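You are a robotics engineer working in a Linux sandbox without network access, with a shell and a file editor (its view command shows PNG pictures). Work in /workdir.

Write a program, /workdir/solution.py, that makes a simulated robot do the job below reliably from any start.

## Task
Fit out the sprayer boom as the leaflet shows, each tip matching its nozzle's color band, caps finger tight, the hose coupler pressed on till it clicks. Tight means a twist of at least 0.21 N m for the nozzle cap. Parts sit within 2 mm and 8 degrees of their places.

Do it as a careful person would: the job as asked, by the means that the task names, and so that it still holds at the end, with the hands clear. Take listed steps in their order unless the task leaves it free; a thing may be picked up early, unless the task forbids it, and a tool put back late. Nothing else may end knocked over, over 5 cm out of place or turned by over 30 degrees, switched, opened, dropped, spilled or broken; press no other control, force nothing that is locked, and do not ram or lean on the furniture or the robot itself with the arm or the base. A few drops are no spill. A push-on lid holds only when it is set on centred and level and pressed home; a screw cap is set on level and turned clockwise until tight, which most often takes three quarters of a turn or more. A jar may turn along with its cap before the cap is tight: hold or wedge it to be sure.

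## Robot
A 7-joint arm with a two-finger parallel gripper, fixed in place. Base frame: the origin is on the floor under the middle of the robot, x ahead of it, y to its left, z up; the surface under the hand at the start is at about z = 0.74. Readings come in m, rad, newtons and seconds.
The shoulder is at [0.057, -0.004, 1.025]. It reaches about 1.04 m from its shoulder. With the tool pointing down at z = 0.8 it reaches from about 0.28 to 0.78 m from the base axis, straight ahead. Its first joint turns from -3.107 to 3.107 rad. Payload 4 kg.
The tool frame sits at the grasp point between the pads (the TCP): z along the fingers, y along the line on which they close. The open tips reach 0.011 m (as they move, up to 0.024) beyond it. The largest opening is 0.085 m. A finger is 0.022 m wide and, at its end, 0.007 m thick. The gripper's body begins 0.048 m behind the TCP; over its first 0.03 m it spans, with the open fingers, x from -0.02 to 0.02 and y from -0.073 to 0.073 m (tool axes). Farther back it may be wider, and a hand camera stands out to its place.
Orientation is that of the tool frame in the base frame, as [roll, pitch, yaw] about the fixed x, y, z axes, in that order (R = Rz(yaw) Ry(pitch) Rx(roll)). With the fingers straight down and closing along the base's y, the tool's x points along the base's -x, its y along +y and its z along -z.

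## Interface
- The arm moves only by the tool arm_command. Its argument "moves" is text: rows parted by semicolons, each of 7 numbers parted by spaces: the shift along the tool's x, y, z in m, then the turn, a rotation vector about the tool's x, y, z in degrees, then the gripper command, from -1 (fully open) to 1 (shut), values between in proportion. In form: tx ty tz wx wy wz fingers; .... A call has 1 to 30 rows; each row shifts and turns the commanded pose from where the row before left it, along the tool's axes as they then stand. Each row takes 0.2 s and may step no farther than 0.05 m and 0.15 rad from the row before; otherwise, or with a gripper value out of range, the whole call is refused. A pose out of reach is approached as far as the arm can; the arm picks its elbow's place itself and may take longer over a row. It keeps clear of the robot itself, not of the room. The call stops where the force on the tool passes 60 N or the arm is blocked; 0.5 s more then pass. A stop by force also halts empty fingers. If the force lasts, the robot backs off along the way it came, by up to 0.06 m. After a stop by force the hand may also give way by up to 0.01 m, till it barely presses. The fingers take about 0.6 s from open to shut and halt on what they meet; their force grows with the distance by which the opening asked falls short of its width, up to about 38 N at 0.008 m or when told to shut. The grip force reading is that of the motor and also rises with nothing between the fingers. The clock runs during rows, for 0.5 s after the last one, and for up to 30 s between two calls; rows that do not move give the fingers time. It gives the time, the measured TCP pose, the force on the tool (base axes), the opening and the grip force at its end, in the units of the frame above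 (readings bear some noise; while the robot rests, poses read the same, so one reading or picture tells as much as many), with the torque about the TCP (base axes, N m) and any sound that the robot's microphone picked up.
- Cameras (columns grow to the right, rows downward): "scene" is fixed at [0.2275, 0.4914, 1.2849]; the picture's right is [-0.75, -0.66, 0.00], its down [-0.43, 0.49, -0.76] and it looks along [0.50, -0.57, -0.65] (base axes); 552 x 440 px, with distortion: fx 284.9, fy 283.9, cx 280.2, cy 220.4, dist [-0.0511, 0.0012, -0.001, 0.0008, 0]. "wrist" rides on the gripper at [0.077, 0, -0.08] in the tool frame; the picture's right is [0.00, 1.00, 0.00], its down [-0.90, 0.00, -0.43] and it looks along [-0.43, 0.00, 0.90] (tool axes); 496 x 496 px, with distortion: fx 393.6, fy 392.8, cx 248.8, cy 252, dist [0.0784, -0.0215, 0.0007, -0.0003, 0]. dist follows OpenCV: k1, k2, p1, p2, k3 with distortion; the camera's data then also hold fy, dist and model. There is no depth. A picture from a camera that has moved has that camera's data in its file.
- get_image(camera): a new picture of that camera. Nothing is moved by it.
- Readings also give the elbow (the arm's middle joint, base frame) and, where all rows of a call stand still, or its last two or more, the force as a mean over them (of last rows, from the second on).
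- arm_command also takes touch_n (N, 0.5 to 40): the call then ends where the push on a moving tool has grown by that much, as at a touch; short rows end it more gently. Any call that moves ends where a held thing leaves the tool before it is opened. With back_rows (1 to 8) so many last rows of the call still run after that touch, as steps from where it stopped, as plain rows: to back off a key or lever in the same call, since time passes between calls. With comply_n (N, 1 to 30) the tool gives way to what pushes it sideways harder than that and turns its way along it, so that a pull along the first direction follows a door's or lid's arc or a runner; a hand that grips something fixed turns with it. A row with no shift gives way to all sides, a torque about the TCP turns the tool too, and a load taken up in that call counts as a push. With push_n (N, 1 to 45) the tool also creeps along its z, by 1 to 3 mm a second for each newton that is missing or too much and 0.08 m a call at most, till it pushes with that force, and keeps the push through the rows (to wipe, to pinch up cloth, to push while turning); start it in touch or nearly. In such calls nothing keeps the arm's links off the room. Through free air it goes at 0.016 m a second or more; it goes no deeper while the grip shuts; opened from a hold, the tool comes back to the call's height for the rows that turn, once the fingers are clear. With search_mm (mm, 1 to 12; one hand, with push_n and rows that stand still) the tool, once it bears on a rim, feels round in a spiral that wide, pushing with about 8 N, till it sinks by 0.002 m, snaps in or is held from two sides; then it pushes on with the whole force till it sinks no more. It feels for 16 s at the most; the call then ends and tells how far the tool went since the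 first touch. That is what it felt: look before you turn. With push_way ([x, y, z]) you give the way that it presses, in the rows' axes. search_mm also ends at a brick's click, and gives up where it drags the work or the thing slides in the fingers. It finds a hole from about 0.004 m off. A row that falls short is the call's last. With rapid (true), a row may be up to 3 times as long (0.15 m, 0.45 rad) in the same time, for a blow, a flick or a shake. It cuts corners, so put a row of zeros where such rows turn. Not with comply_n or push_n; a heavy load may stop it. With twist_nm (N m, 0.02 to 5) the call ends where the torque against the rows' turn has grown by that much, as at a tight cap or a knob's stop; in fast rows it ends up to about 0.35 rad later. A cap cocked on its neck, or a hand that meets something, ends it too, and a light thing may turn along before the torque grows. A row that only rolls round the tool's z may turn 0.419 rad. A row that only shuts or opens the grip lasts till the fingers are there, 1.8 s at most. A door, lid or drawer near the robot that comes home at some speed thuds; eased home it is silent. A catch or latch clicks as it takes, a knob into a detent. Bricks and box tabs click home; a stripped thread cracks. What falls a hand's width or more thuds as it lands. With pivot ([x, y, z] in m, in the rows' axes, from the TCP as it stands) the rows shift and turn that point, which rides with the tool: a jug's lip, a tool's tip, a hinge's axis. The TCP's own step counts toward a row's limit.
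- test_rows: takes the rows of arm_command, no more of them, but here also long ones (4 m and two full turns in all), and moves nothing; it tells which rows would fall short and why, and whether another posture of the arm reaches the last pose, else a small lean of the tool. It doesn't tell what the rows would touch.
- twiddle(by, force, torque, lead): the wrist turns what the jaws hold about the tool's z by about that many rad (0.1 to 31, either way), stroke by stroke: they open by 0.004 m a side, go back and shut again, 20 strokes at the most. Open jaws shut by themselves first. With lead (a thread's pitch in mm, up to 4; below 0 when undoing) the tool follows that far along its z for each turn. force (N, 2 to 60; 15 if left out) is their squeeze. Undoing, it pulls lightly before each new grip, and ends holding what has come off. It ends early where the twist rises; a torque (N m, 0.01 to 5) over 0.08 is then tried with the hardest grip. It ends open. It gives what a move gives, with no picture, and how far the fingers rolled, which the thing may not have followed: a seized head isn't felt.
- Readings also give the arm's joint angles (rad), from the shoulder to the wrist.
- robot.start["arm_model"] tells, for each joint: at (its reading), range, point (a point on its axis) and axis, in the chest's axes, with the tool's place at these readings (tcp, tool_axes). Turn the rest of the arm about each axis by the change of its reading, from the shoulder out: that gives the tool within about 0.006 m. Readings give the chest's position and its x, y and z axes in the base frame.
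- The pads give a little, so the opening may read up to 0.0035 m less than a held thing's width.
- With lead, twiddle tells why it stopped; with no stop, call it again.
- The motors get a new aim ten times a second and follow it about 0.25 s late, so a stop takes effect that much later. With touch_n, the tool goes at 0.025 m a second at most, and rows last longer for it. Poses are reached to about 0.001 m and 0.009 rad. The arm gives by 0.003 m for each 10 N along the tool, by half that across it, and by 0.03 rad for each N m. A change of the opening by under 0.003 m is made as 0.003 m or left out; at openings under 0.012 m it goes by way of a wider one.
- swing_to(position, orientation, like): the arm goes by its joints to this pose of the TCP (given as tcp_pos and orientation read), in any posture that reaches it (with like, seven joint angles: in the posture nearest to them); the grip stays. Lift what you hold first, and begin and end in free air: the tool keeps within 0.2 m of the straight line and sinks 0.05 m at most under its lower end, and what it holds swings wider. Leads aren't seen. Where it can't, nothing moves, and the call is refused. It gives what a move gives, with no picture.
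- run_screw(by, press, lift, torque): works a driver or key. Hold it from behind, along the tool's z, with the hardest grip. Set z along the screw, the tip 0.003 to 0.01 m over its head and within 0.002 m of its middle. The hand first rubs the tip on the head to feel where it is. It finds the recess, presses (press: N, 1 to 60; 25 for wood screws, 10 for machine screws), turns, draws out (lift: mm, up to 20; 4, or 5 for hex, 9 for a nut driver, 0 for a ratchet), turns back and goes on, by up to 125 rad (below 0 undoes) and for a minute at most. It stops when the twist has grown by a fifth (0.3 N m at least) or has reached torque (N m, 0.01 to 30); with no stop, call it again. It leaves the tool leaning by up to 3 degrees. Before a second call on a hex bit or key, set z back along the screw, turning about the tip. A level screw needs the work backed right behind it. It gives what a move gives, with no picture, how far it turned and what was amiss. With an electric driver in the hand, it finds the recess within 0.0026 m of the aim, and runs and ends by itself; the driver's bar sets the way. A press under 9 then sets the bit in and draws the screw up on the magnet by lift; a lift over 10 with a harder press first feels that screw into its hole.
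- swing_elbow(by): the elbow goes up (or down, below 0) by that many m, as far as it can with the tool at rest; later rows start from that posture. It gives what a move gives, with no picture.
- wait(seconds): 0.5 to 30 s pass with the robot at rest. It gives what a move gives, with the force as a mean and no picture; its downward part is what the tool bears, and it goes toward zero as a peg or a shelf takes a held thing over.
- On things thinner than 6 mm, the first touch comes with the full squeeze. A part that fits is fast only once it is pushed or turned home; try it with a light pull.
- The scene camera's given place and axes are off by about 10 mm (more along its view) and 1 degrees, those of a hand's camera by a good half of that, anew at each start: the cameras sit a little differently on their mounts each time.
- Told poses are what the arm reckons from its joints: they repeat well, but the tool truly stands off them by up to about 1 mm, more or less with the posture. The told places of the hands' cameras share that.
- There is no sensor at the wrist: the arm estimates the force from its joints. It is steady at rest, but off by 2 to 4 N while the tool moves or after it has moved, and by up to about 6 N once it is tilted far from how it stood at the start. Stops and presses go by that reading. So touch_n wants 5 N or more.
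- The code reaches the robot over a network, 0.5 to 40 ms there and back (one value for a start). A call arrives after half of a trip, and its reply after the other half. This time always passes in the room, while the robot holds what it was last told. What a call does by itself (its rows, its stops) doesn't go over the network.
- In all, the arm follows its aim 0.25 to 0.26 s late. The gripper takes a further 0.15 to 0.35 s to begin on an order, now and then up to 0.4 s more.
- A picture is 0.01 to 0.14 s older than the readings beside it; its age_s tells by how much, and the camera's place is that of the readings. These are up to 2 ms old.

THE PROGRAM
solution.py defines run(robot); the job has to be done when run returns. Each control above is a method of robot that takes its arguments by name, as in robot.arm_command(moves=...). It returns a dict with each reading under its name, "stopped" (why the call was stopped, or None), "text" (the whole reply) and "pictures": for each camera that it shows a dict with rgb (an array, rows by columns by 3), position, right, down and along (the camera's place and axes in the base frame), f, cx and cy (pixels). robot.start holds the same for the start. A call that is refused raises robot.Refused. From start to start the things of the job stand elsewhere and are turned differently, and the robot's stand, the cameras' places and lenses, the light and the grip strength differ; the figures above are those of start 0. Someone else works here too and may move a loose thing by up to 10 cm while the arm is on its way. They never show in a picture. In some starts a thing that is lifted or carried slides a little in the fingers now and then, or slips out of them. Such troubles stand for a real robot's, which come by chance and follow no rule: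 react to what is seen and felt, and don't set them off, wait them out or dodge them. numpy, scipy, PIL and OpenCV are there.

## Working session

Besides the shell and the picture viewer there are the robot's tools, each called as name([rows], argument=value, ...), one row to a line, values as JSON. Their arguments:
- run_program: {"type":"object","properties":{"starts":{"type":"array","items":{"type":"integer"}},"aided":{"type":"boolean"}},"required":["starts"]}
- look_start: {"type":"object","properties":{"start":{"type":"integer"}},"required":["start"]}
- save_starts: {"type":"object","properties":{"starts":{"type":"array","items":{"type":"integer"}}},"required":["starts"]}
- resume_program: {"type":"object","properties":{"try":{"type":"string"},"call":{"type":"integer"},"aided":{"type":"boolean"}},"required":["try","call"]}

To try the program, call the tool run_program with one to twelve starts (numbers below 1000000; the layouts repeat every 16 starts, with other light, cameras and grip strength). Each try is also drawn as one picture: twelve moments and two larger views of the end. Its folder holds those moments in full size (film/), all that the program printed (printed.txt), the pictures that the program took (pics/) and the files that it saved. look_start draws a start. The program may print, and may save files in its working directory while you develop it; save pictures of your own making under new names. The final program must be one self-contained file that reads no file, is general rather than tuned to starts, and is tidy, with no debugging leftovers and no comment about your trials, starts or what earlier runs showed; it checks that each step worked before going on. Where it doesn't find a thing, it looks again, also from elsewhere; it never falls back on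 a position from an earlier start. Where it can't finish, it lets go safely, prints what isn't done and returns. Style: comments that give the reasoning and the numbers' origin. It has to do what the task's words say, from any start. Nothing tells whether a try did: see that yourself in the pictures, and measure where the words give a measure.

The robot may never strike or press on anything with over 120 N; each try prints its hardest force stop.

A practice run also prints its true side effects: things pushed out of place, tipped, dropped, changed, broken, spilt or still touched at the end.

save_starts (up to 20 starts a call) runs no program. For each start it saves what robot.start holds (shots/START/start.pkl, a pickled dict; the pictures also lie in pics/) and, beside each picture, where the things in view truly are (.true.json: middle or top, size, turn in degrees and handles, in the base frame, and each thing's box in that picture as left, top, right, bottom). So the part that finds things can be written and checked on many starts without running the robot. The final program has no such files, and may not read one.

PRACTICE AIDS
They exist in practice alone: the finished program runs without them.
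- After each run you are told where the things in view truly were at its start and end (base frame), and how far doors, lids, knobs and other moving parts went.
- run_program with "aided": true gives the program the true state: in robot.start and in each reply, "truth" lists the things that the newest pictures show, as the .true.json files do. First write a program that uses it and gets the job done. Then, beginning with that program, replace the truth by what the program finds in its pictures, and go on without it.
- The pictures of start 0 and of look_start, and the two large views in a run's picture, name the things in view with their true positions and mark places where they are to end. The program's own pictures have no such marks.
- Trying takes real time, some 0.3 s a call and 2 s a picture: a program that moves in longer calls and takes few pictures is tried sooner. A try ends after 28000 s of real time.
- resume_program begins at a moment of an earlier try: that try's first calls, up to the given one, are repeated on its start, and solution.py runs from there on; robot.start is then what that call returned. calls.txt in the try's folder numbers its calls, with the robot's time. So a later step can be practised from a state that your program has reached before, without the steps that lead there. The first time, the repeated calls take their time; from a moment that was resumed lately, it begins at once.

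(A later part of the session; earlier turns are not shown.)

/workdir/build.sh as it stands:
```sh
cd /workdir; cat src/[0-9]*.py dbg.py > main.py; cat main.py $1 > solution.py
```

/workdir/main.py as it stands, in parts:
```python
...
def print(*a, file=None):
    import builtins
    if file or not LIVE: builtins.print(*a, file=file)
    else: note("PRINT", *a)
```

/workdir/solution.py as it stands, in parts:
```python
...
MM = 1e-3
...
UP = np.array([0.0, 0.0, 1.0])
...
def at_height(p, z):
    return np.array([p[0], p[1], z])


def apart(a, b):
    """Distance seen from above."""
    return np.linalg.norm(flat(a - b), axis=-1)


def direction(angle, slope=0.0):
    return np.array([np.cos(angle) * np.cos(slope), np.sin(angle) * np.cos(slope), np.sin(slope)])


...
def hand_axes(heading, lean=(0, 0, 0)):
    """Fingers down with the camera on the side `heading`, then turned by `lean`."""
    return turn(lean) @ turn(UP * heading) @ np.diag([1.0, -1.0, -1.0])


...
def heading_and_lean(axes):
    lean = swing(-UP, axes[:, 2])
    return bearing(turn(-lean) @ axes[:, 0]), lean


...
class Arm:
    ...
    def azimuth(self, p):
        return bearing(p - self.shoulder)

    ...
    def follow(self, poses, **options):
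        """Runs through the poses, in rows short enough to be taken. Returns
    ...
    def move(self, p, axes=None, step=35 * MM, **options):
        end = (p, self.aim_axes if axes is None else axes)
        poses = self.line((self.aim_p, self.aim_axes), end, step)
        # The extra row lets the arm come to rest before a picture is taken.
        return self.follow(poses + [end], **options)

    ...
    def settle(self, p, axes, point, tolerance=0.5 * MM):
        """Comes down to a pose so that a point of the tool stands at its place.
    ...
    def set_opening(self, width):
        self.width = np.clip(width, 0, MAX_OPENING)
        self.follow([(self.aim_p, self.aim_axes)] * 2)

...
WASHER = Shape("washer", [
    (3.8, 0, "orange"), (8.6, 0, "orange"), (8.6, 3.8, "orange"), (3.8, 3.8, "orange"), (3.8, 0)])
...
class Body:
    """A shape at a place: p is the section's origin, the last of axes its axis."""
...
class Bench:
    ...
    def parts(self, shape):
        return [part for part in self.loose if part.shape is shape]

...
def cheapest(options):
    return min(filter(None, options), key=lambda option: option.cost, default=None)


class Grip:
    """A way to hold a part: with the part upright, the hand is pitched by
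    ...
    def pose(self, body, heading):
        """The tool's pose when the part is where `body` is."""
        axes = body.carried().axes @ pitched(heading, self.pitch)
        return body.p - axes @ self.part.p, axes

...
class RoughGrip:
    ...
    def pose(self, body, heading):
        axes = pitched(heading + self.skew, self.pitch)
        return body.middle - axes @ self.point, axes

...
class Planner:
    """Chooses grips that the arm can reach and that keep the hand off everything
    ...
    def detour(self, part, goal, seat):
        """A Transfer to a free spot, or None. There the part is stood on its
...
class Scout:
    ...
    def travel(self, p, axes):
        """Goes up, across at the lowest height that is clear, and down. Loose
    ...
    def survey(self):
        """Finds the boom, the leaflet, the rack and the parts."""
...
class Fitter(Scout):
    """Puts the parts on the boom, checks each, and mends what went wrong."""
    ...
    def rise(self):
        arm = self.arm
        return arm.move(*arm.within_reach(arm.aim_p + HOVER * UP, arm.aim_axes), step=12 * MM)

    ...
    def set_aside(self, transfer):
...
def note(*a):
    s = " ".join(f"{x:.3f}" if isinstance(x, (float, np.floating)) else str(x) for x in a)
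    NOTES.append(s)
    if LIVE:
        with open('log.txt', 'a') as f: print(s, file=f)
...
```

```bash
cd /workdir && cat > exp_w9.py <<'EOF'

def run(robot):
    F = Fitter(robot); F.survey(); arm, B = F.arm, F.bench; F.planner = P = Planner(arm, B, F.mount)
    rng = np.random.default_rng()
    def truth(p):
        T = [t for t in robot.get_image(camera="wrist")["truth"] if "washer" in t["name"] and apart(np.array(t["centre"]), p) < 0.04]
        return T[0] if T else None
    seat = B.nozzles["red"]
    F.set_aside(cheapest(P.detour(b, Body(WASHER, seat.p), seat) for b in B.parts(WASHER)))
    part = B.loose[-1]; g = Grip(part, 0, 0); h = arm.azimuth(part.p)
    for n in range(27):
        press, asked = [(a, b) for a in (0.7, 0, -1.5) for b in (13.5, 11.5, 9)][n % 9]
        arm.width = 25 * MM
        p, A = g.pose(part, h + rng.uniform(-0.3, 0.3)); arm.move(p + 15 * MM * UP, A)
        w = truth(part.p)
        if not w or w["tilt"] % 180 > 10: note("LOST", w); break
        part.p = at_height(np.array(w["centre"]), part.p[2]); p, A = g.pose(part, heading_and_lean(A)[0])
        arm.settle(p + 2 * MM * UP, A, g.point)
        arm.move(arm.aim_p - 3.5 * MM * UP, step=2 * MM); z0 = arm.p[2]; f0 = arm.force[2]
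        arm.move(at_height(arm.aim_p, z0 + press * MM))
        arm.set_opening(asked * MM); s1 = bool(arm.reading["stopped"])
        out = [press, asked, round((z0 - p[2]) / MM, 1), round(f0, 1), round((arm.p[2] - z0) / MM, 1), int(s1), round(arm.opening / MM, 1), arm.reading["finger_force"]]
        ok = arm.move(arm.aim_p + 15 * MM * UP, step=12 * MM) and arm.follow([(arm.aim_p + d * MM * direction(h), A) for d in (20, -20, 20, -20, 0, 0, 0, 0, 0, 0)])
        w = truth(part.p); tip = arm.p + arm.axes @ g.point
        note("PICK", *out, int(ok), round(arm.opening / MM, 1), arm.reading["finger_force"], round((w["centre"][2] - tip[2]) / MM, 1) if w else 99, w["tilt"] if w else 99)
        arm.move(at_height(arm.aim_p, z0 + 0.5 * MM), step=5 * MM); arm.set_opening(25 * MM)
    F.rise()
    F.travel(at_height(arm.shoulder + 0.4 * direction(-2.5 if h > -0.6 else 1.5), 1.1), hand_axes(-2.5 if h > -0.6 else 1.5))
EOF
sh build.sh exp_w9.py; python -m py_compile solution.py
```

```text
(no output)
```

run_program(starts=[649,650,652,656], aided=true)

```text
start 649: the program crashed; ended at 538 s after 402 calls; force stops 0; side effects: none; picture: runs/056_start649/film.png
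truly, at the start (base frame, m): nozzle strainer middle [0.523, 0.491, 0.756], turned 142.0 degrees; sealing washer middle [0.464, 0.361, 0.769], turned -89.0 degrees; red spray tip middle [0.362, 0.079, 0.748], turned -131.0 degrees; nozzle strainer middle [0.488, 0.138, 0.756], turned -76.0 degrees; sealing washer middle [0.465, 0.321, 0.769], turned -89.0 degrees; yellow spray tip middle [0.525, 0.353, 0.748], turned 170.0 degrees; nozzle strainer middle [0.388, 0.452, 0.756], turned 52.0 degrees; sealing washer middle [0.465, 0.281, 0.769], turned -89.0 degrees; blue spray tip middle [0.659, 0.233, 0.748], turned -44.0 degrees; nozzle cap middle [0.448, 0.089, 0.748], turned -67.0 degrees; nozzle cap middle [0.458, 0.002, 0.748], turned -31.0 degrees; nozzle cap middle [0.379, 0.003, 0.748], turned 90.0 degrees; hose coupler middle [0.356, 0.317, 0.755], turned -95.0 degrees; nozzle rack middle [0.464, 0.381, 0.756], turned -89.0 degrees
truly, at the end (base frame, m): red spray tip middle [0.362, 0.079, 0.748], turned -131.0 degrees; nozzle strainer middle [0.488, 0.138, 0.756], turned -76.0 degrees; nozzle cap middle [0.448, 0.089, 0.748], turned -67.0 degrees; nozzle cap middle [0.458, 0.002, 0.748], turned -31.0 degrees; nozzle cap middle [0.379, 0.003, 0.748], turned 90.0 degrees; hose coupler middle [0.356, 0.317, 0.755], turned -95.0 degrees
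Traceback (most recent call last):
  File "solution.py", line 1867, in run
    F.travel(at_height(arm.shoulder + 0.4 * direction(-2.5 if h > -0.6 else 1.5), 1.1), hand_axes(-2.5 if h > -0.6 else 1.5))
    ~~~~~~~~^^^^^^^^^^^^^^^^^^^^^^^^^^^^^^^^^^^^^^^^^^^^^^^^^^^^^^^^^^^^^^^^^^^^^^^^^^^^^^^^^^^^^^^^^^^^^^^^^^^^^^^^^^^^^^^^^
  File "solution.py", line 1314, in travel
    raise Trouble(f"a move ended early ({arm.reading['stopped']})")
<run_path>.Trouble: a move ended early (None)

start 650: the program crashed; ended at 539 s after 401 calls; force stops 0; side effects: none; picture: runs/056_start650/film.png
truly, at the start (base frame, m): nozzle strainer middle [0.671, 0.412, 0.756], turned 72.0 degrees; sealing washer middle [0.476, 0.251, 0.769], turned -85.0 degrees; nozzle strainer middle [0.352, 0.254, 0.756], turned -26.0 degrees; sealing washer middle [0.479, 0.211, 0.769], turned -85.0 degrees; yellow spray tip middle [0.487, 0.076, 0.748], turned 158.0 degrees; nozzle strainer middle [0.373, 0.194, 0.756], turned 74.0 degrees; sealing washer middle [0.483, 0.172, 0.769], turned -85.0 degrees; blue spray tip middle [0.534, 0.339, 0.748], turned 167.0 degrees; nozzle cap middle [0.36, 0.06, 0.748], turned -177.0 degrees; nozzle cap middle [0.613, -0.147, 0.748], turned -142.0 degrees; nozzle cap middle [0.436, -0.164, 0.748], turned 144.0 degrees; hose coupler middle [0.488, -0.025, 0.755], turned 36.0 degrees; nozzle rack middle [0.474, 0.271, 0.756], turned -85.0 degrees; leaflet middle [0.809, 0.271, 0.873], turned -92.0 degrees
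truly, at the end (base frame, m): nozzle strainer middle [0.671, 0.412, 0.756], turned 72.0 degrees; red spray tip middle [0.356, -0.052, 0.748], turned 98.0 degrees; nozzle strainer middle [0.352, 0.254, 0.756], turned -26.0 degrees; nozzle strainer middle [0.373, 0.194, 0.756], turned 74.0 degrees; blue spray tip middle [0.534, 0.339, 0.748], turned 167.0 degrees; nozzle cap middle [0.36, 0.06, 0.748], turned -177.0 degrees; nozzle cap middle [0.613, -0.147, 0.748], turned -142.0 degrees; nozzle cap middle [0.436, -0.164, 0.748], turned 144.0 degrees; hose coupler middle [0.488, -0.025, 0.755], turned 36.0 degrees
Traceback (most recent call last):
  File "solution.py", line 1867, in run
    F.travel(at_height(arm.shoulder + 0.4 * direction(-2.5 if h > -0.6 else 1.5), 1.1), hand_axes(-2.5 if h > -0.6 else 1.5))
    ~~~~~~~~^^^^^^^^^^^^^^^^^^^^^^^^^^^^^^^^^^^^^^^^^^^^^^^^^^^^^^^^^^^^^^^^^^^^^^^^^^^^^^^^^^^^^^^^^^^^^^^^^^^^^^^^^^^^^^^^^
  File "solution.py", line 1314, in travel
    raise Trouble(f"a move ended early ({arm.reading['stopped']})")
<run_path>.Trouble: a move ended early (None)

start 652: the program crashed; ended at 549 s after 400 calls; force stops 1, the hardest at 60 N; side effects: none; picture: runs/056_start652/film.png
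truly, at the start (base frame, m): nozzle strainer middle [0.387, -0.39, 0.756], turned 154.0 degrees; red spray tip middle [0.232, -0.413, 0.748], turned -160.0 degrees; nozzle strainer middle [0.267, -0.571, 0.764], turned 163.0 degrees; yellow spray tip middle [-0.045, -0.459, 0.748], turned 39.0 degrees; nozzle strainer middle [0.271, -0.534, 0.756], turned -75.0 degrees; blue spray tip middle [0.314, -0.342, 0.748], turned -26.0 degrees; nozzle cap middle [0.319, -0.538, 0.748], turned 175.0 degrees; nozzle cap middle [0.157, -0.498, 0.748], turned 80.0 degrees; nozzle cap middle [0.218, -0.362, 0.748], turned 141.0 degrees; hose coupler middle [0.08, -0.433, 0.755], turned 18.0 degrees; nozzle rack middle [0.343, -0.474, 0.756], turned 179.0 degrees
truly, at the end (base frame, m): nozzle strainer middle [0.387, -0.39, 0.756], turned 154.0 degrees; red spray tip middle [0.232, -0.413, 0.748], turned -160.0 degrees; nozzle strainer middle [0.267, -0.571, 0.764], turned 163.0 degrees; yellow spray tip middle [-0.045, -0.459, 0.748], turned 39.0 degrees; nozzle strainer middle [0.271, -0.534, 0.756], turned -75.0 degrees; nozzle cap middle [0.319, -0.538, 0.748], turned 175.0 degrees; nozzle cap middle [0.157, -0.498, 0.748], turned 80.0 degrees; nozzle cap middle [0.218, -0.362, 0.748], turned 141.0 degrees; hose coupler middle [0.08, -0.433, 0.755], turned 18.0 degrees
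Traceback (most recent call last):
  File "solution.py", line 1867, in run
    F.travel(at_height(arm.shoulder + 0.4 * direction(-2.5 if h > -0.6 else 1.5), 1.1), hand_axes(-2.5 if h > -0.6 else 1.5))
    ~~~~~~~~^^^^^^^^^^^^^^^^^^^^^^^^^^^^^^^^^^^^^^^^^^^^^^^^^^^^^^^^^^^^^^^^^^^^^^^^^^^^^^^^^^^^^^^^^^^^^^^^^^^^^^^^^^^^^^^^^
  File "solution.py", line 1314, in travel
    raise Trouble(f"a move ended early ({arm.reading['stopped']})")
<run_path>.Trouble: a move ended early (None)

start 656: the program crashed; ended at 211 s after 125 calls; force stops 0; side effects: none; picture: runs/056_start656/film.png
truly, at the start (base frame, m): nozzle strainer middle [0.416, 0.317, 0.756], turned -97.0 degrees; red spray tip middle [0.446, 0.166, 0.748], turned 163.0 degrees; nozzle strainer middle [0.505, 0.018, 0.756], turned -42.0 degrees; sealing washer middle [0.511, 0.24, 0.769], turned -94.0 degrees; yellow spray tip middle [0.466, 0.094, 0.748], turned -65.0 degrees; sealing washer middle [0.509, 0.2, 0.769], turned -94.0 degrees; blue spray tip middle [0.518, 0.076, 0.748], turned 118.0 degrees; nozzle cap middle [0.423, -0.03, 0.748], turned -149.0 degrees; nozzle cap middle [0.336, 0.036, 0.748], turned 30.0 degrees; nozzle cap middle [0.364, -0.036, 0.748], turned -162.0 degrees; hose coupler middle [0.402, 0.051, 0.755], turned -171.0 degrees; leaflet middle [0.768, 0.02, 0.873], turned -82.0 degrees; nozzle rack middle [0.515, 0.299, 0.756], turned -94.0 degrees
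truly, at the end (base frame, m): nozzle strainer middle [0.416, 0.317, 0.756], turned -97.0 degrees; nozzle strainer middle [0.505, 0.018, 0.756], turned -42.0 degrees; nozzle cap middle [0.423, -0.03, 0.748], turned -149.0 degrees; nozzle cap middle [0.336, 0.036, 0.748], turned 30.0 degrees; nozzle cap middle [0.364, -0.036, 0.748], turned -162.0 degrees; hose coupler middle [0.402, 0.051, 0.755], turned -171.0 degrees
Traceback (most recent call last):
  File "solution.py", line 1867, in run
    F.travel(at_height(arm.shoulder + 0.4 * direction(-2.5 if h > -0.6 else 1.5), 1.1), hand_axes(-2.5 if h > -0.6 else 1.5))
    ~~~~~~~~^^^^^^^^^^^^^^^^^^^^^^^^^^^^^^^^^^^^^^^^^^^^^^^^^^^^^^^^^^^^^^^^^^^^^^^^^^^^^^^^^^^^^^^^^^^^^^^^^^^^^^^^^^^^^^^^^
  File "solution.py", line 1314, in travel
    raise Trouble(f"a move ended early ({arm.reading['stopped']})")
<run_path>.Trouble: a move ended early (None)
```

```bash
cd /workdir && echo "press asked z0 f0 dz stop open force | ok open force dz tilt"; grep -hE "^PICK|^LOST" runs/056_*/log.txt | sed -E 's/PICK //; s/\.?00( |$)/ /g; s/\.0 / /g' | sort -n -k1,1 -k2,2 -s
```

```text
press asked z0 f0 dz stop open force | ok open force dz tilt
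-1.5 9 0.6 4.8 0.7 0 12.8 17.2 1 12.8 17.1 -0.4 0
-1.5 9 0.7 7.8 0.4 0 12.4 20.7 1 12.4 20.1 -0.7 0
-1.5 9 0.7 6.9 0.5 0 12.8 17.4 1 12.8 17.5 -0.8 0
-1.5 9 0.7 2.8 0.4 0 12.7 16.9 1 12.7 16.8 -0.2 0
-1.5 9 0.4 2.3 0.4 0 13.2 15.9 1 13.2 15.5 0.8 8
-1.5 9 0.5 2.6 0.5 0 12.7 15 1 12.7 15.1 -0.4 0
-1.5 9 0.6 4.8 0.5 0 12.4 20.5 1 12.4 20.5 -0.6 0
-1.5 9 1.1 4.9 0.4 0 12.4 21.2 1 12.4 20.8 -0.6 0
-1.5 9 0.7 4.8 0.5 0 12.4 20.3 1 12.4 19.6 -0.2 0
-1.5 11.5 0.7 5.6 0.5 0 14 9.4 1 14 9.6 -0.6 0
-1.5 11.5 0.8 5.3 0.5 0 13.2 10.5 1 13.6 10.4 -0.6 0
-1.5 11.5 0.7 4.7 0.5 0 13.2 12.2 1 13.2 11.3 -0.4 0
-1.5 11.5 0.5 3.1 0.4 0 14.4 9.3 1 14.4 9 -0.5 0
-1.5 11.5 0.5 2.3 0.4 0 13.9 10.4 1 13.9 10 0 0
-1.5 11.5 0.2 2.4 0.5 0 13.7 10 1 13.7 9.6 0.3 0
-1.5 11.5 0.7 2.3 0.7 0 14 11.3 1 14 11.2 -0.4 0
-1.5 11.5 0.8 3.7 0.4 0 13.2 12.6 1 13.2 11.7 -0.6 0
-1.5 11.5 0.9 3.7 0.4 0 14 10.6 1 14 10.6 -0.4 0
-1.5 13.5 0.7 5.6 0.2 0 14.4 6.7 1 14.4 6.8 -0.6 0
-1.5 13.5 0.8 5.7 0.4 0 14.8 6.8 1 14.8 6.1 -0.7 0
-1.5 13.5 0.7 5.5 0.6 0 14 10.1 0 13.2 0.1 -13.3 0
-1.5 13.5 0.5 1.6 0.4 0 15.1 6 1 15.1 5.5 -0.2 0
-1.5 13.5 0.5 3.1 0.4 0 14.9 5.7 1 14.9 5.5 0.1 0
-1.5 13.5 0.4 2 0.3 0 14.9 4.9 1 14.9 5 0.2 0
-1.5 13.5 0.9 4.2 0.2 0 17.2 1.6 0 13.6 0 -13.4 0
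-1.5 13.5 0.7 3.7 0.5 1 14.4 7.3 1 14.4 6.9 -0.5 0
-1.5 13.5 0.8 5.1 0.4 0 14.8 3.6 1 15.2 5.1 0.4 1
LOST None
0 9 0.7 5.9 0.4 0 12.8 17.4 1 12.8 17.5 -0.6 0
0 9 0.8 5.7 0.5 0 12.8 17.4 1 12.8 16.9 0 0
0 9 0.6 4.1 0.4 0 12.4 19.3 1 12.4 19 -0.5 0
0 9 0.6 3.8 0.5 0 13.2 16.3 1 13.2 17 -0.8 0
0 9 0.6 2.2 0.5 0 13.2 16.6 1 13.2 15.9 0 0
0 9 0.7 2.5 0.4 0 13.2 16 1 12.7 15.8 -0.2 0
0 9 0.8 3 0.5 0 12.4 20.9 1 12.4 20.6 -0.9 0
0 9 0.9 3.8 1.1 0 12.4 20.7 1 12.4 21.4 -0.9 0
0 9 0.8 2.9 0.5 0 12.4 20.6 1 12.4 20.8 -0.2 0
0 11.5 0.6 5.4 0.4 0 13.6 9.5 1 13.6 9 -0.9 0
0 11.5 0.6 5.1 0.5 0 13.6 11.2 1 13.6 11 -0.2 0
0 11.5 0.6 7.2 0.4 0 13.6 11.4 1 13.6 11 -1.2 0
0 11.5 0.5 3 0.5 0 13.7 9.2 1 13.7 9.1 0.3 0
0 11.5 0.5 2.2 0.5 0 13.9 9.3 1 13.9 9 -0.6 0
0 11.5 0.4 3.8 0.5 0 13.9 9.4 1 13.9 9.2 0.3 0
0 11.5 0.7 3.7 0.5 0 13.6 10.6 1 13.6 11.2 -0.7 0
0 11.5 0.6 4 0.8 0 13.2 12.3 1 13.2 12.2 -0.6 0
0 11.5 0.9 3.2 0.5 0 13.6 11.5 1 13.6 10.6 -0.4 0
0 11.5 0.3 5.4 0.4 0 12.2 0 1 12.2 0.1 -15.1 180
0 13.5 0.6 6.5 0.5 0 12.4 34.6 0 13.2 0.1 -15.3 0
0 13.5 0.7 5.8 0.4 0 15.2 4.7 1 15.2 4.5 -0.2 0
0 13.5 0.7 4.4 0.4 0 14.4 7.5 1 14.4 7.5 -1 0
0 13.5 0.4 2.2 0.5 0 14.9 4.6 1 14.9 5.1 -0.5 0
0 13.5 0.5 3 0.4 0 14.9 5 1 14.9 5.2 0.2 0
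0 13.5 0.6 1.6 0.5 0 15.1 6 1 15.1 5.2 0.2 0
0 13.5 0.9 3.3 0.4 0 14.8 6.7 1 14.8 6.7 0.1 0
0 13.5 0.9 4.5 0.9 0 15.2 5.3 1 15.2 6 -0.6 0
0 13.5 1.1 2.6 0.4 0 14.4 7.2 1 14.4 7 -0.1 0
0 13.5 0.2 4.9 0.5 0 14.4 8 1 14.4 8 -0.2 0
0.7 9 0.7 6.6 0.5 0 12.4 20.3 1 12.4 19.8 -0.3 0
0.7 9 0.9 4.7 1 0 12.4 20.6 1 12.4 20.6 -1.2 0
0.7 9 0.5 5.1 0.5 0 12.4 16.8 1 12.4 17.1 -0.4 0
0.7 9 0.5 4.1 1.2 0 13.2 15.9 1 13.2 16.4 -0.3 0
0.7 9 0.6 1.8 1.2 0 13.2 16.1 1 13.2 16.3 -0.6 0
0.7 9 0.5 3.8 1.3 0 12.7 16 1 12.7 16.4 -1.3 0
0.7 9 0.7 3.6 1.6 0 12.8 20.4 1 12.8 20.1 -0.7 0
0.7 9 0.7 4.4 4 1 6.8 0 1 9.2 0.1 -19.6 0
0.7 9 0.7 3.6 0.8 0 12.4 21.6 1 12.4 21.2 -0.6 0
0.7 9 0.4 4.9 0.9 0 12.5 21.3 1 12.5 20.9 -0.9 0
0.7 11.5 0.7 8.7 0.5 0 13.6 9.1 1 13.6 10 -0.6 0
0.7 11.5 0.7 5.8 0.5 0 14 9.6 1 14 10.6 -0.6 0
0.7 11.5 0.5 5.5 0.9 0 13.6 10.5 1 13.6 11.2 -0.5 0
0.7 11.5 0.5 3.1 1.1 0 13.9 9 1 13.9 9.4 -0.5 0
0.7 11.5 0.3 2.8 0.8 0 13.9 9.2 1 13.9 9.6 -0.1 0
0.7 11.5 0.5 2.8 1 0 14.4 9.5 1 14.4 9.2 -0.4 0
0.7 11.5 0.8 3.5 1.1 0 13.6 10.8 1 13.6 11 -0.8 0
0.7 11.5 0.6 3.4 1.6 0 13.6 12.5 1 13.6 12.2 -1.4 1
0.7 11.5 0.7 2.2 0.9 0 13.6 10.7 1 13.6 10.4 -0.5 0
0.7 11.5 0.2 5.6 1.2 0 13.7 11.7 1 13.7 11.7 -1.4 0
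0.7 13.5 0.6 4.6 0.4 0 14.8 5.7 1 14.8 6.5 -0.9 0
0.7 13.5 0.8 5.8 0.9 0 14.4 7 1 14.4 7.2 -1.1 0
0.7 13.5 0.7 5.7 0.4 0 15.2 5.3 1 15.2 5.1 -0.2 0
0.7 13.5 0.5 3.2 1.2 1 15.1 2.8 0 16.8 1.1 -16 0
0.7 13.5 0.5 3.3 1 0 15.1 6 1 15.1 5.9 -0.5 0
0.7 13.5 0.7 2.3 1 0 15.1 5.1 1 15.1 5.3 -0.5 0
0.7 13.5 0.9 4 0.4 1 14.8 4.5 1 14.8 6.2 -0.3 1
0.7 13.5 0.8 3.8 0.4 1 14.8 4.9 1 14.8 5.7 -0.1 1
0.7 13.5 1 4.7 0.9 0 14.8 6.8 1 14.8 7.1 -1.2 0
0.7 13.5 0.2 4.4 0.5 0 14.8 7.8 0 12.5 0.1 -15.5 0
```

```bash
cd /workdir && for d in runs/047*; do grep -hE "^NOZ" $d/log.txt | cut -c1-110 | sed "s/^NOZ/${d:14}/"; done; cat src/65_scout.py | sed -n 1,75p
```

```text
242 0 [-1, 0] ([1, -1, -4], 0) 0.806 0
242 0 [6, 0] ([0, 0, -4], 0) 0.806 6
242 0 [None, -1] None 0.806 0
248 -10 [2, 0] ([0, 0, -4], 0) 0.806 0
248 0 [1, 0] ([0, 0, -4], 0) 0.806 0
253 0 [6, None] ([0, 0, 2], 22) None 1
253 0 [0, 0] ([2, 0, -4], 0) 0.806 0
255 -10 [0, 0] ([0, -1, -4], 0) 0.806 0
255 0 [0, 0] ([0, 0, -4], 0) 0.806 1
255 0 [0, 0] ([0, 0, -4], 0) 0.806 0
258 0 [0, 0] ([1, 0, -3], 0) 0.806 1
264 -10 [1, 0] ([0, 0, -4], 0) 0.806 0
264 0 [0, 0] ([0, 0, -4], 0) 0.806 0
264 0 [0, 0] ([0, 0, -4], 0) 0.806 1
269 0 [-2, None] ([1, 1, -2], 17) None 0
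269 0 [0, 0] ([0, 1, -4], 0) 0.806 0
271 -10 [-3, 0] ([1, 0, -4], 0) 0.806 0
271 0 [0, 0] ([0, -1, -4], 0) 0.806 0
271 1 [0, 0] ([0, -1, -4], 0) 0.806 0
274 0 [-42, 0] ([0, -2, -3], 0) 0.806 0
274 0 [0, 0] ([0, 0, -3], 0) 0.806 0
287 -10 [-2, 0] ([0, 0, -4], 0) 0.806 1
287 0 [0, 0] ([0, 0, -4], 0) 0.806 0
287 0 [0, 0] ([0, 1, -4], 0) 0.806 0
290 0 [0, 0] ([0, 0, -4], 0) 0.806 1
290 0 [1, 0] ([1, -1, -3], 0) 0.806 1
290 0 [0, 0] ([1, 0, -4], 0) 0.806 0


# ----------------------------------------------------------------- looking

WOOD = np.array([0.72, 0.62, 0.485])      # the table's colour, by which the pictures are balanced


class Scout:
    """Moves the hand about the bench and finds things with its camera."""

    def __init__(self, robot):
        self.robot, self.arm = robot, Arm(robot)
        self.mount = Mount.told(robot.start["pictures"]["wrist"], self.arm.p, self.arm.axes)
        self.bench = None
        self.grip = None      # set while a part is held
        # A second look comes from elsewhere, past any glare or thing in the way.
        self.veers = itertools.cycle(np.array([0, 30, -30]) * DEG)
        self.pitches = itertools.cycle(np.array([0, -12]) * DEG)

    def snap(self):
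        reading = self.robot.get_image(camera="wrist")
        keep(self, reading)
        return View(reading["pictures"]["wrist"], self.mount, self.arm.p, self.arm.axes, self.arm.opening)

    def travel(self, p, axes):
        """Goes up, across at the lowest height that is clear, and down. Loose
        parts may stand anywhere, so all the table counts as a strainer high."""
        arm, bench = self.arm, self.bench
        blocks = np.vstack([bench.blocks(), block(bench.middle, bench.table + STRAINER.height, radius=2)])
        points = hand_points(max(arm.width, round(arm.opening, 3)))
        if self.grip:
            part = self.grip.part
            points = np.vstack([points, [part.at(height) + part.axes @ direction(angle) * radius
                                         for radius, height in part.shape.section for angle in range(6)]])
        for height in np.arange(max(arm.aim_p[2], p[2]), 1.3, 0.015):
            corners = [(arm.aim_p, arm.aim_axes), (at_height(arm.aim_p, height), arm.aim_axes),
                       (at_height(p, height), axes), (p, axes)]
            legs = [[arm.within_reach(*pose) for pose in arm.line(a, b) + [b]] for a, b in zip(corners, corners[1:])]
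            if all(bench.clearance(q + points @ turned.T, blocks) > 15 * MM for q, turned in legs[1]):
                if not arm.follow(sum(legs, [])):
                    raise Trouble(f"a move ended early ({arm.reading['stopped']})")
                if not arm.on_aim():
                    arm.aim_here()
                return
        raise Trouble("there is no clear way")

    def look(self, target, distance, heading, pitch):
        """A picture of a place, from the nearest pose to the wished one that is
        easy and clear; None if there is no such pose."""
        arm = self.arm
        blocks, points = self.bench.blocks(), hand_points(arm.width)
        outward = turn(2 * DEG * np.cross(direction(arm.azimuth(target)), UP))
        changes = itertools.product((0, 20, -20, 45, -45, 90, -90), (0, -10, 10, -20, 20), (0, 0.03, 0.07))
        for veer, nod, back in sorted(changes, key=lambda change: np.abs(change) @ [1 / 30, 1 / 10, 1 / 0.03]):
            axes = pitched(heading + veer * DEG, pitch + nod * DEG)
            sight = self.mount.place + (distance + back) * self.mount.axes[:, 2]
            for _ in range(20):
                if arm.stretch(target - axes @ sight, axes) > 0.95:
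                    axes = outward @ axes
            p = target - axes @ sight
            if arm.ease(p, axes) > 0.3 and self.bench.clearance(p + points @ axes.T, blocks) > 18 * MM:
                self.travel(p, axes)
                return self.snap()
        return None

    def tour(self, sights, distance, pitch, opening=70 * MM):
        """Pictures of several (target, heading) pairs."""
        self.arm.width = opening
        return list(filter(None, (self.look(target, distance, heading, pitch) for target, heading in sights)))

    def look_round(self, target, distance, pitch):
        azimuth = self.arm.azimuth(target) + next(self.veers)
        return self.tour([(target, azimuth + side * 110 * DEG) for side in (-1, 0, 1)], distance, pitch)

    def face_boom(self):
```

```bash
cd /workdir && cat src/35_solids.py src/37_fit.py
```

```text
# ------------------------------------------------------------------ shapes

class Shape:
    """A solid of revolution. Its section runs as (radius, height, paint of the
    next face) in mm from the foot outward, up and back in."""

    def __init__(self, name, section):
        self.name = name
        self.section = np.array([corner[:2] for corner in section], float) * MM
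        self.paints = np.array([corner[2] for corner in section[:-1]] + [""])
        self.radius, self.height = self.section.max(axis=0)


def tip_shape(colour):
    return Shape(f"{colour} tip", [
        (0, 0, colour), (8.8, 0, colour), (8.8, 2.3, colour), (6, 2.3, colour), (6, 13, colour),
        (4.3, 16.2, colour), (2.15, 16.2, "steel"), (0, 16.2)])


def nozzle_shape(colour):
    return Shape(f"{colour} nozzle", [
        (0, -37.1, colour), (12.65, -37.1, colour), (12.65, -23.45, colour), (12.1, -23.45, "black"),
        (12.1, 0, "black"), (10.3, 0, "black"), (9.5, -1, "black"), (9.5, -8, "black"), (7, -8, "black"),
        (7, -36, "black"), (0, -36)])


# All sections were measured in close pictures taken from many sides.
COLOURS = ("red", "yellow", "blue")
TIPS = {colour: tip_shape(colour) for colour in COLOURS}
# Between the fingers, lit only from the wood, blue looks black.
SHADED = {TIPS["blue"]: tip_shape("black")}
NOZZLES = {colour: nozzle_shape(colour) for colour in COLOURS}
STRAINER = Shape("strainer", [
    (0, 0, "steel"), (4.3, 0, "steel"), (5.2, 1.5, "steel"), (5.2, 30, "white"), (8.65, 30, "white"),
    (8.65, 32, "white"), (3.4, 32, "black"), (0, 32)])
WASHER = Shape("washer", [
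    (3.8, 0, "orange"), (8.6, 0, "orange"), (8.6, 3.8, "orange"), (3.8, 3.8, "orange"), (3.8, 0)])
CAP = Shape("cap", [(0, 0, "black"), (16.8, 0, "black"), (16.8, 16, "black"), (0, 16)])
# Its holes are black on black and show too faintly to place it by, but they tell which way up it is.
HOLLOW_CAP = Shape("cap", [
    (13, 0, "white"), (16.8, 0, "white"), (16.8, 16, "white"), (6.4, 16, "steel"), (6.4, 13, "steel"),
    (13, 13, "steel"), (13, 0)])
COUPLER = Shape("coupler", [
    (0, 20, "green"), (8.5, 20, "green"), (8.5, 2, "green"), (10.5, 0, "green"), (15.7, 0, "green"),
    (15.7, 27, "green"), (10.6, 32.8, "green"), (5.7, 32.8, "brass"), (5.7, 49.8, "brass"), (0, 49.8)])
INLET = Shape("inlet", [
    (0, -8.5, "black"), (7.9, -8.5, "black"), (7.9, -6.5, "brass"), (7.9, -3.6, "brass"), (6.2, 0, "brass"),
    (4.4, 0, "black"), (0, 0)])


class Body:
    """A shape at a place: p is the section's origin, the last of axes its axis."""

    def __init__(self, shape, p, axis=UP):
        self.shape, self.p = shape, np.array(p, float)
        self.axes = turn(angle_between(UP, axis) * direction(bearing(axis) + np.pi / 2))

    @property
    def axis(self):
        return self.axes[:, 2]

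    def at(self, height):
        return self.p + height * self.axis

    @property
    def middle(self):
        return self.at(self.shape.height / 2)

    @property
    def lying(self):
        return abs(self.axis[2]) < np.cos(10 * DEG)

    @property
    def bottom(self):
        return self.p[2] + (self.shape.section @ [-np.hypot(*self.axis[:2]), self.axis[2]]).min()

    def carried(self, p=np.zeros(3), axes=np.eye(3)):
        """A copy, taken from the axes of a tool at this pose to the base frame."""
        return Body(self.shape, p + axes @ self.p, axes @ self.axis)

    def hit(self, eye, points):
        """Where lines of sight first meet the body, as a share of the way to
        the points (infinite for a miss), and the paint there."""
        origin, rays = (eye - self.p) @ self.axes, (points - eye) @ self.axes + 1e-9
        (r, z), (dr, dz) = self.shape.section[:-1].T, np.diff(self.shape.section, axis=0).T
        # A share s along a face's section is met at t0 + s * dt; the radii
        # of ray and face agree at the roots of a quadratic in s.
        t0, dt = (z - origin[2]) / rays[:, 2:], dz / rays[:, 2:]
        x, y = origin[0] + t0 * rays[:, :1], origin[1] + t0 * rays[:, 1:2]
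        dx, dy = dt * rays[:, :1], dt * rays[:, 1:2]
        a, b, c = dx * dx + dy * dy - dr * dr, x * dx + y * dy - r * dr, x * x + y * y - r * r
        with np.errstate(invalid="ignore", divide="ignore"):
            s = (np.multiply.outer([-1, 1], np.sqrt(b * b - a * c)) - b) / a
        t = np.where((s >= 0) & (s <= 1), t0 + s * dt, np.inf).min(axis=0)
        first = t.min(axis=1)
        return first, self.shape.paints[np.where(np.isfinite(first), t.argmin(axis=1), -1)]

    def hides(self, eye, points):
        return (1 - self.hit(eye, points)[0]) * np.linalg.norm(points - eye, axis=1) > 0.7 * MM

    def outline(self, eye, others=()):
        """The visible borders of its paints in body axes: points, tangents and
        the paint that ends there."""
        origin = (eye - self.p) @ self.axes
        section = self.shape.section
        points, tangents = [], []
        for r, z in np.unique(section[section[:, 0] > 0], axis=0):
            angles = np.linspace(0, 2 * np.pi, int(r / MM * 4), endpoint=False)
            ring = np.c_[np.cos(angles), np.sin(angles), 0 * angles]
            points.append(r * ring + z * UP)
            tangents.append(np.cross(UP, ring))
        for (r, z), (dr, dz) in zip(section, np.diff(section, axis=0)):
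            # Sight grazes a cone where it is tangent to the cone's circle at the eye's height.
            cosine = (r + (origin[2] - z) * dr / dz) / np.hypot(*origin[:2]) if dz > 0 else 1
            for side in (-1, 1) if abs(cosine) < 1 else ():
                out = direction(bearing(origin) + side * np.arccos(cosine))
                count = int(dz / (1.5 * MM)) + 1
                s = (np.arange(count)[:, None] + 0.5) / count
                points.append((r + s * dr) * out + (z + s * dz) * UP)
                tangents.append(np.tile(unit(dr * out + dz * UP), (count, 1)))
        points, tangents = np.concatenate(points), np.concatenate(tangents)
        world = self.p + points @ self.axes.T
        aside = 0.15 * MM * unit(np.cross(tangents @ self.axes.T, world - eye))
        inner, outer = (self.hit(eye, world + side * aside)[1] for side in (-1, 1))
        seen = inner != outer
        for body in (self, *others):
            seen &= ~body.hides(eye, world)
        # Between two paints the more telling one is watched.
        rank = {"": 0, "steel": 1, "white": 2, "black": 3}
        flip = np.array([rank.get(a, 4) < rank.get(b, 4) for a, b in zip(inner, outer)])
        tangents[flip] *= -1
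        return points[seen], tangents[seen], np.where(flip, outer, inner)[seen]


# ----------------------------------------------------------------- fitting

FAINTEST_EDGE = 8         # grey levels a pixel; the grain makes up to about 6


def find_edges(view, points, tangents, reach, paints=None):
    """Searches `reach` pixels to both sides of modelled edge points for the
    real edge. Returns its pixels, the normals and its contrast. Where a point
    has a paint, the likeness to it has to fall along the normal; white and
    steel may be lighter or darker than what lies behind them."""
    pixels = view.project(points)
    along = unit(view.project(points + 0.1 * MM * tangents) - pixels)
    normals = np.stack([along[:, 1], -along[:, 0]], axis=1)
    steps = np.arange(-reach - 2, reach + 2.1, 0.25)
    lines = pixels[:, None] + steps[:, None] * normals[:, None]
    colours = view.sample(lines, how=cv2.INTER_CUBIC)
    steps = steps[8:-8]
    slope = np.linalg.norm(colours[:, 10:-6] - colours[:, 6:-10], axis=2)
    contrast = slope.copy()
    for paint in set(() if paints is None else paints) - {"white", "steel"}:
        like = view.sample(lines[paints == paint], view.likeness(paint))
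        contrast[paints == paint] *= np.clip((like[:, :-16] - like[:, 16:]) / 0.3, 0, 1)
    contrast[:, 1:-1] *= (slope[:, 1:-1] >= slope[:, :-2]) & (slope[:, 1:-1] > slope[:, 2:])
    best = 1 + (np.sqrt(contrast) * np.exp(-0.5 * (steps / reach) ** 2))[:, 1:-1].argmax(axis=1)
    rows = np.arange(len(best))
    before, peak, after = (slope[rows, best + k] for k in (-1, 0, 1))
    between = np.clip(0.5 * (before - after) / np.minimum(before - 2 * peak + after, -1e-6), -1, 1)
    return pixels + (steps[best] + 0.25 * between)[:, None] * normals, normals, contrast[rows, best]


def fit(bodies, views, spread, frame=np.eye(3), others=(), reaches=(4, 2.5, 1.5), mount=None):
    """Moves bodies till their outlines lie on the pictures' edges. `spread`
    tells how far they may be off: mm along, then degrees about the axes of
    `frame`. With `mount`, the hand's camera is corrected too, by these bodies
    and the pads. Returns the share of outline points that found an edge."""
    spread = np.array(spread) * np.repeat([MM, DEG], 3)
    movers = [(body, body.p, body.axes, body.middle - body.p) for body in bodies]
    scales = np.array([spread] * len(bodies) + [np.repeat([6 * MM, 0.6 * DEG], 3)] * bool(mount))
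    told = mount and (mount.place, mount.axes)

    def gaps(change, edges):
        steps = scales.copy()
        steps[scales > 0] *= change
        for (body, p, axes, half), step in zip(movers, steps):
            tilt = turn(frame @ step[3:])
            body.p, body.axes = p + frame @ step[:3] + half - tilt @ half, tilt @ axes
        if mount:
            mount.place, mount.axes = told[0] + steps[-1, :3], turn(steps[-1, 3:]) @ told[1]
        return np.concatenate([
            np.where(contrast > FAINTEST_EDGE, ((view.project(body.p + points @ body.axes.T) - pixels) * normals).sum(axis=1), 9)
            for view, body, points, pixels, normals, contrast in edges])

    def misfit(change, edges, reach):
        # Wrong edges count little (Cauchy's loss); the spread acts as a spring.
        gap = gaps(change, edges) / (reach / 3)
        return np.concatenate([np.sign(gap) * np.sqrt(np.log1p(gap * gap)), change])

    change = np.zeros((scales > 0).sum())
    for reach in reaches:
        edges = []
        for view in views:
            outlines = [(view, *pad_outline(view.opening), None)] if mount else []
            for body in bodies:
                outline = body.outline(view.eye, others)
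                seen = view.sees(body.p + outline[0] @ body.axes.T)
                outlines += [(body, *(values[seen] for values in outline))] * int(seen.any())
            for body, points, tangents, paints in outlines:
                found = find_edges(view, body.p + points @ body.axes.T, tangents @ body.axes.T, reach, paints)
                edges.append((view, body, points, *found))
        if not edges:
            return 0.0
        change = least_squares(misfit, change, args=(edges, reach), x_scale="jac", ftol=1e-4, max_nfev=20).x
    return (abs(gaps(change, edges)) < 1).mean()


def seek(body, views, span, step=1.2 * MM, heights=(0,), frame=np.eye(3), others=()):
    """Shifts a body, up to `span` along the first two axes of `frame` and by one
    of `heights` along the third, to where its paints end best along its
    outline. Returns that score, from 0 to 1."""
    rows = [np.arange(-int(half / step), int(half / step) + 1) * step for half in np.broadcast_to(span, 2)]
    shifts = np.array(list(itertools.product(*rows, heights))) @ frame.T
    # Ten imagined misses keep a place where little is seen from winning.
    score, count = np.zeros(len(shifts)), np.full(len(shifts), 10.0)
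    for view in views:
        points, tangents, paints = (values[::2] for values in body.outline(view.eye, others))
        points = body.p + points @ body.axes.T
        aside = step * unit(np.cross(tangents @ body.axes.T, points - view.eye))
        outward = view.project(points + aside) - view.project(points)
        pixels = view.project(points + shifts[:, None])
        seen = view.shows(pixels)
        for paint in set(paints):
            inner, outer = ((pixels + side * outward)[:, paints == paint] for side in (-1, 1))
            if paint in ("white", "steel"):
                fall = abs(np.log((view.sample(inner) + 10) / (view.sample(outer) + 10))).max(axis=2)
            else:
                fall = view.sample(inner, view.likeness(paint)) - view.sample(outer, view.likeness(paint))
            score += (np.tanh(2.5 * np.maximum(fall, 0)) * seen[:, paints == paint]).sum(axis=1)
        count += seen.sum(axis=1)
    if score.any():
        body.p = body.p + shifts[(score / count).argmax()]
    return (score / count).max()


def painted(body, views, others=()):
    """How well, from 0 to 1, the views show the body's paints inside its outline."""
    likes = {}
    for view in views:
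        across = turn(swing(UP, unit(body.p - view.eye)))
        centre = body.at(body.shape.section[:, 1].min() / 2 + body.shape.height / 2)
        points = centre + table_grid(np.zeros(3), (30 * MM, 30 * MM), 1.5 * MM, 0).reshape(-1, 3) @ across.T
        share, paints = body.hit(view.eye, points)
        if body.shape is STRAINER and body.lying:
            # On edge its collar takes the colour of the wood, while the mesh shows plain grey.
            paints = np.where(paints == "steel", "grey", "")
        met = paints != ""
        points, paints = view.eye + share[met, None] * (points[met] - view.eye), paints[met]
        seen = view.sees(points)
        for other in others:
            seen &= ~other.hides(view.eye, points)
        for paint in set(paints[seen]) - {"steel"}:
            likes.setdefault(paint, []).extend(view.sample(view.project(points[seen & (paints == paint)]), view.likeness(paint)) > 0.3)
    # Blur and gloss take up to a quarter of a face; tiny faces tell nothing.
    least = max(0.15 * sum(len(like) for like in likes.values()), 25)
    return min([ramp(np.mean(like), 0, 0.75) for like in likes.values() if len(like) > least], default=0.0)
```

```bash
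cd /workdir && python - <<'EOF'
import glob,os,cv2,numpy as np
F=sorted(glob.glob('runs/056_start649/pics/*_wrist.png'),key=lambda f:int(os.path.basename(f).split('_')[0]))
print(len(F))
ims=[cv2.resize(cv2.imread(f)[110:230,190:310],(300,300),interpolation=cv2.INTER_CUBIC) for f in F[-8:]]
cv2.imwrite('v/c.png',np.vstack([np.hstack(ims[:4]),np.hstack(ims[4:])]))
EOF
```

```text
77
```

View /workdir/v/c.png

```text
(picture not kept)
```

```bash
cd /workdir && python - <<'EOF'
import glob,os,cv2,numpy as np
F=sorted(glob.glob('runs/056_start649/pics/*_wrist.png'),key=lambda f:int(os.path.basename(f).split('_')[0]))
ims=[cv2.resize(cv2.imread(f)[280:380,199:299],(300,300),interpolation=cv2.INTER_CUBIC) for f in F[-8:]]
cv2.imwrite('v/c.png',np.vstack([np.hstack(ims[0::2]),np.hstack(ims[1::2])]))
EOF
```

```text
(no output)
```

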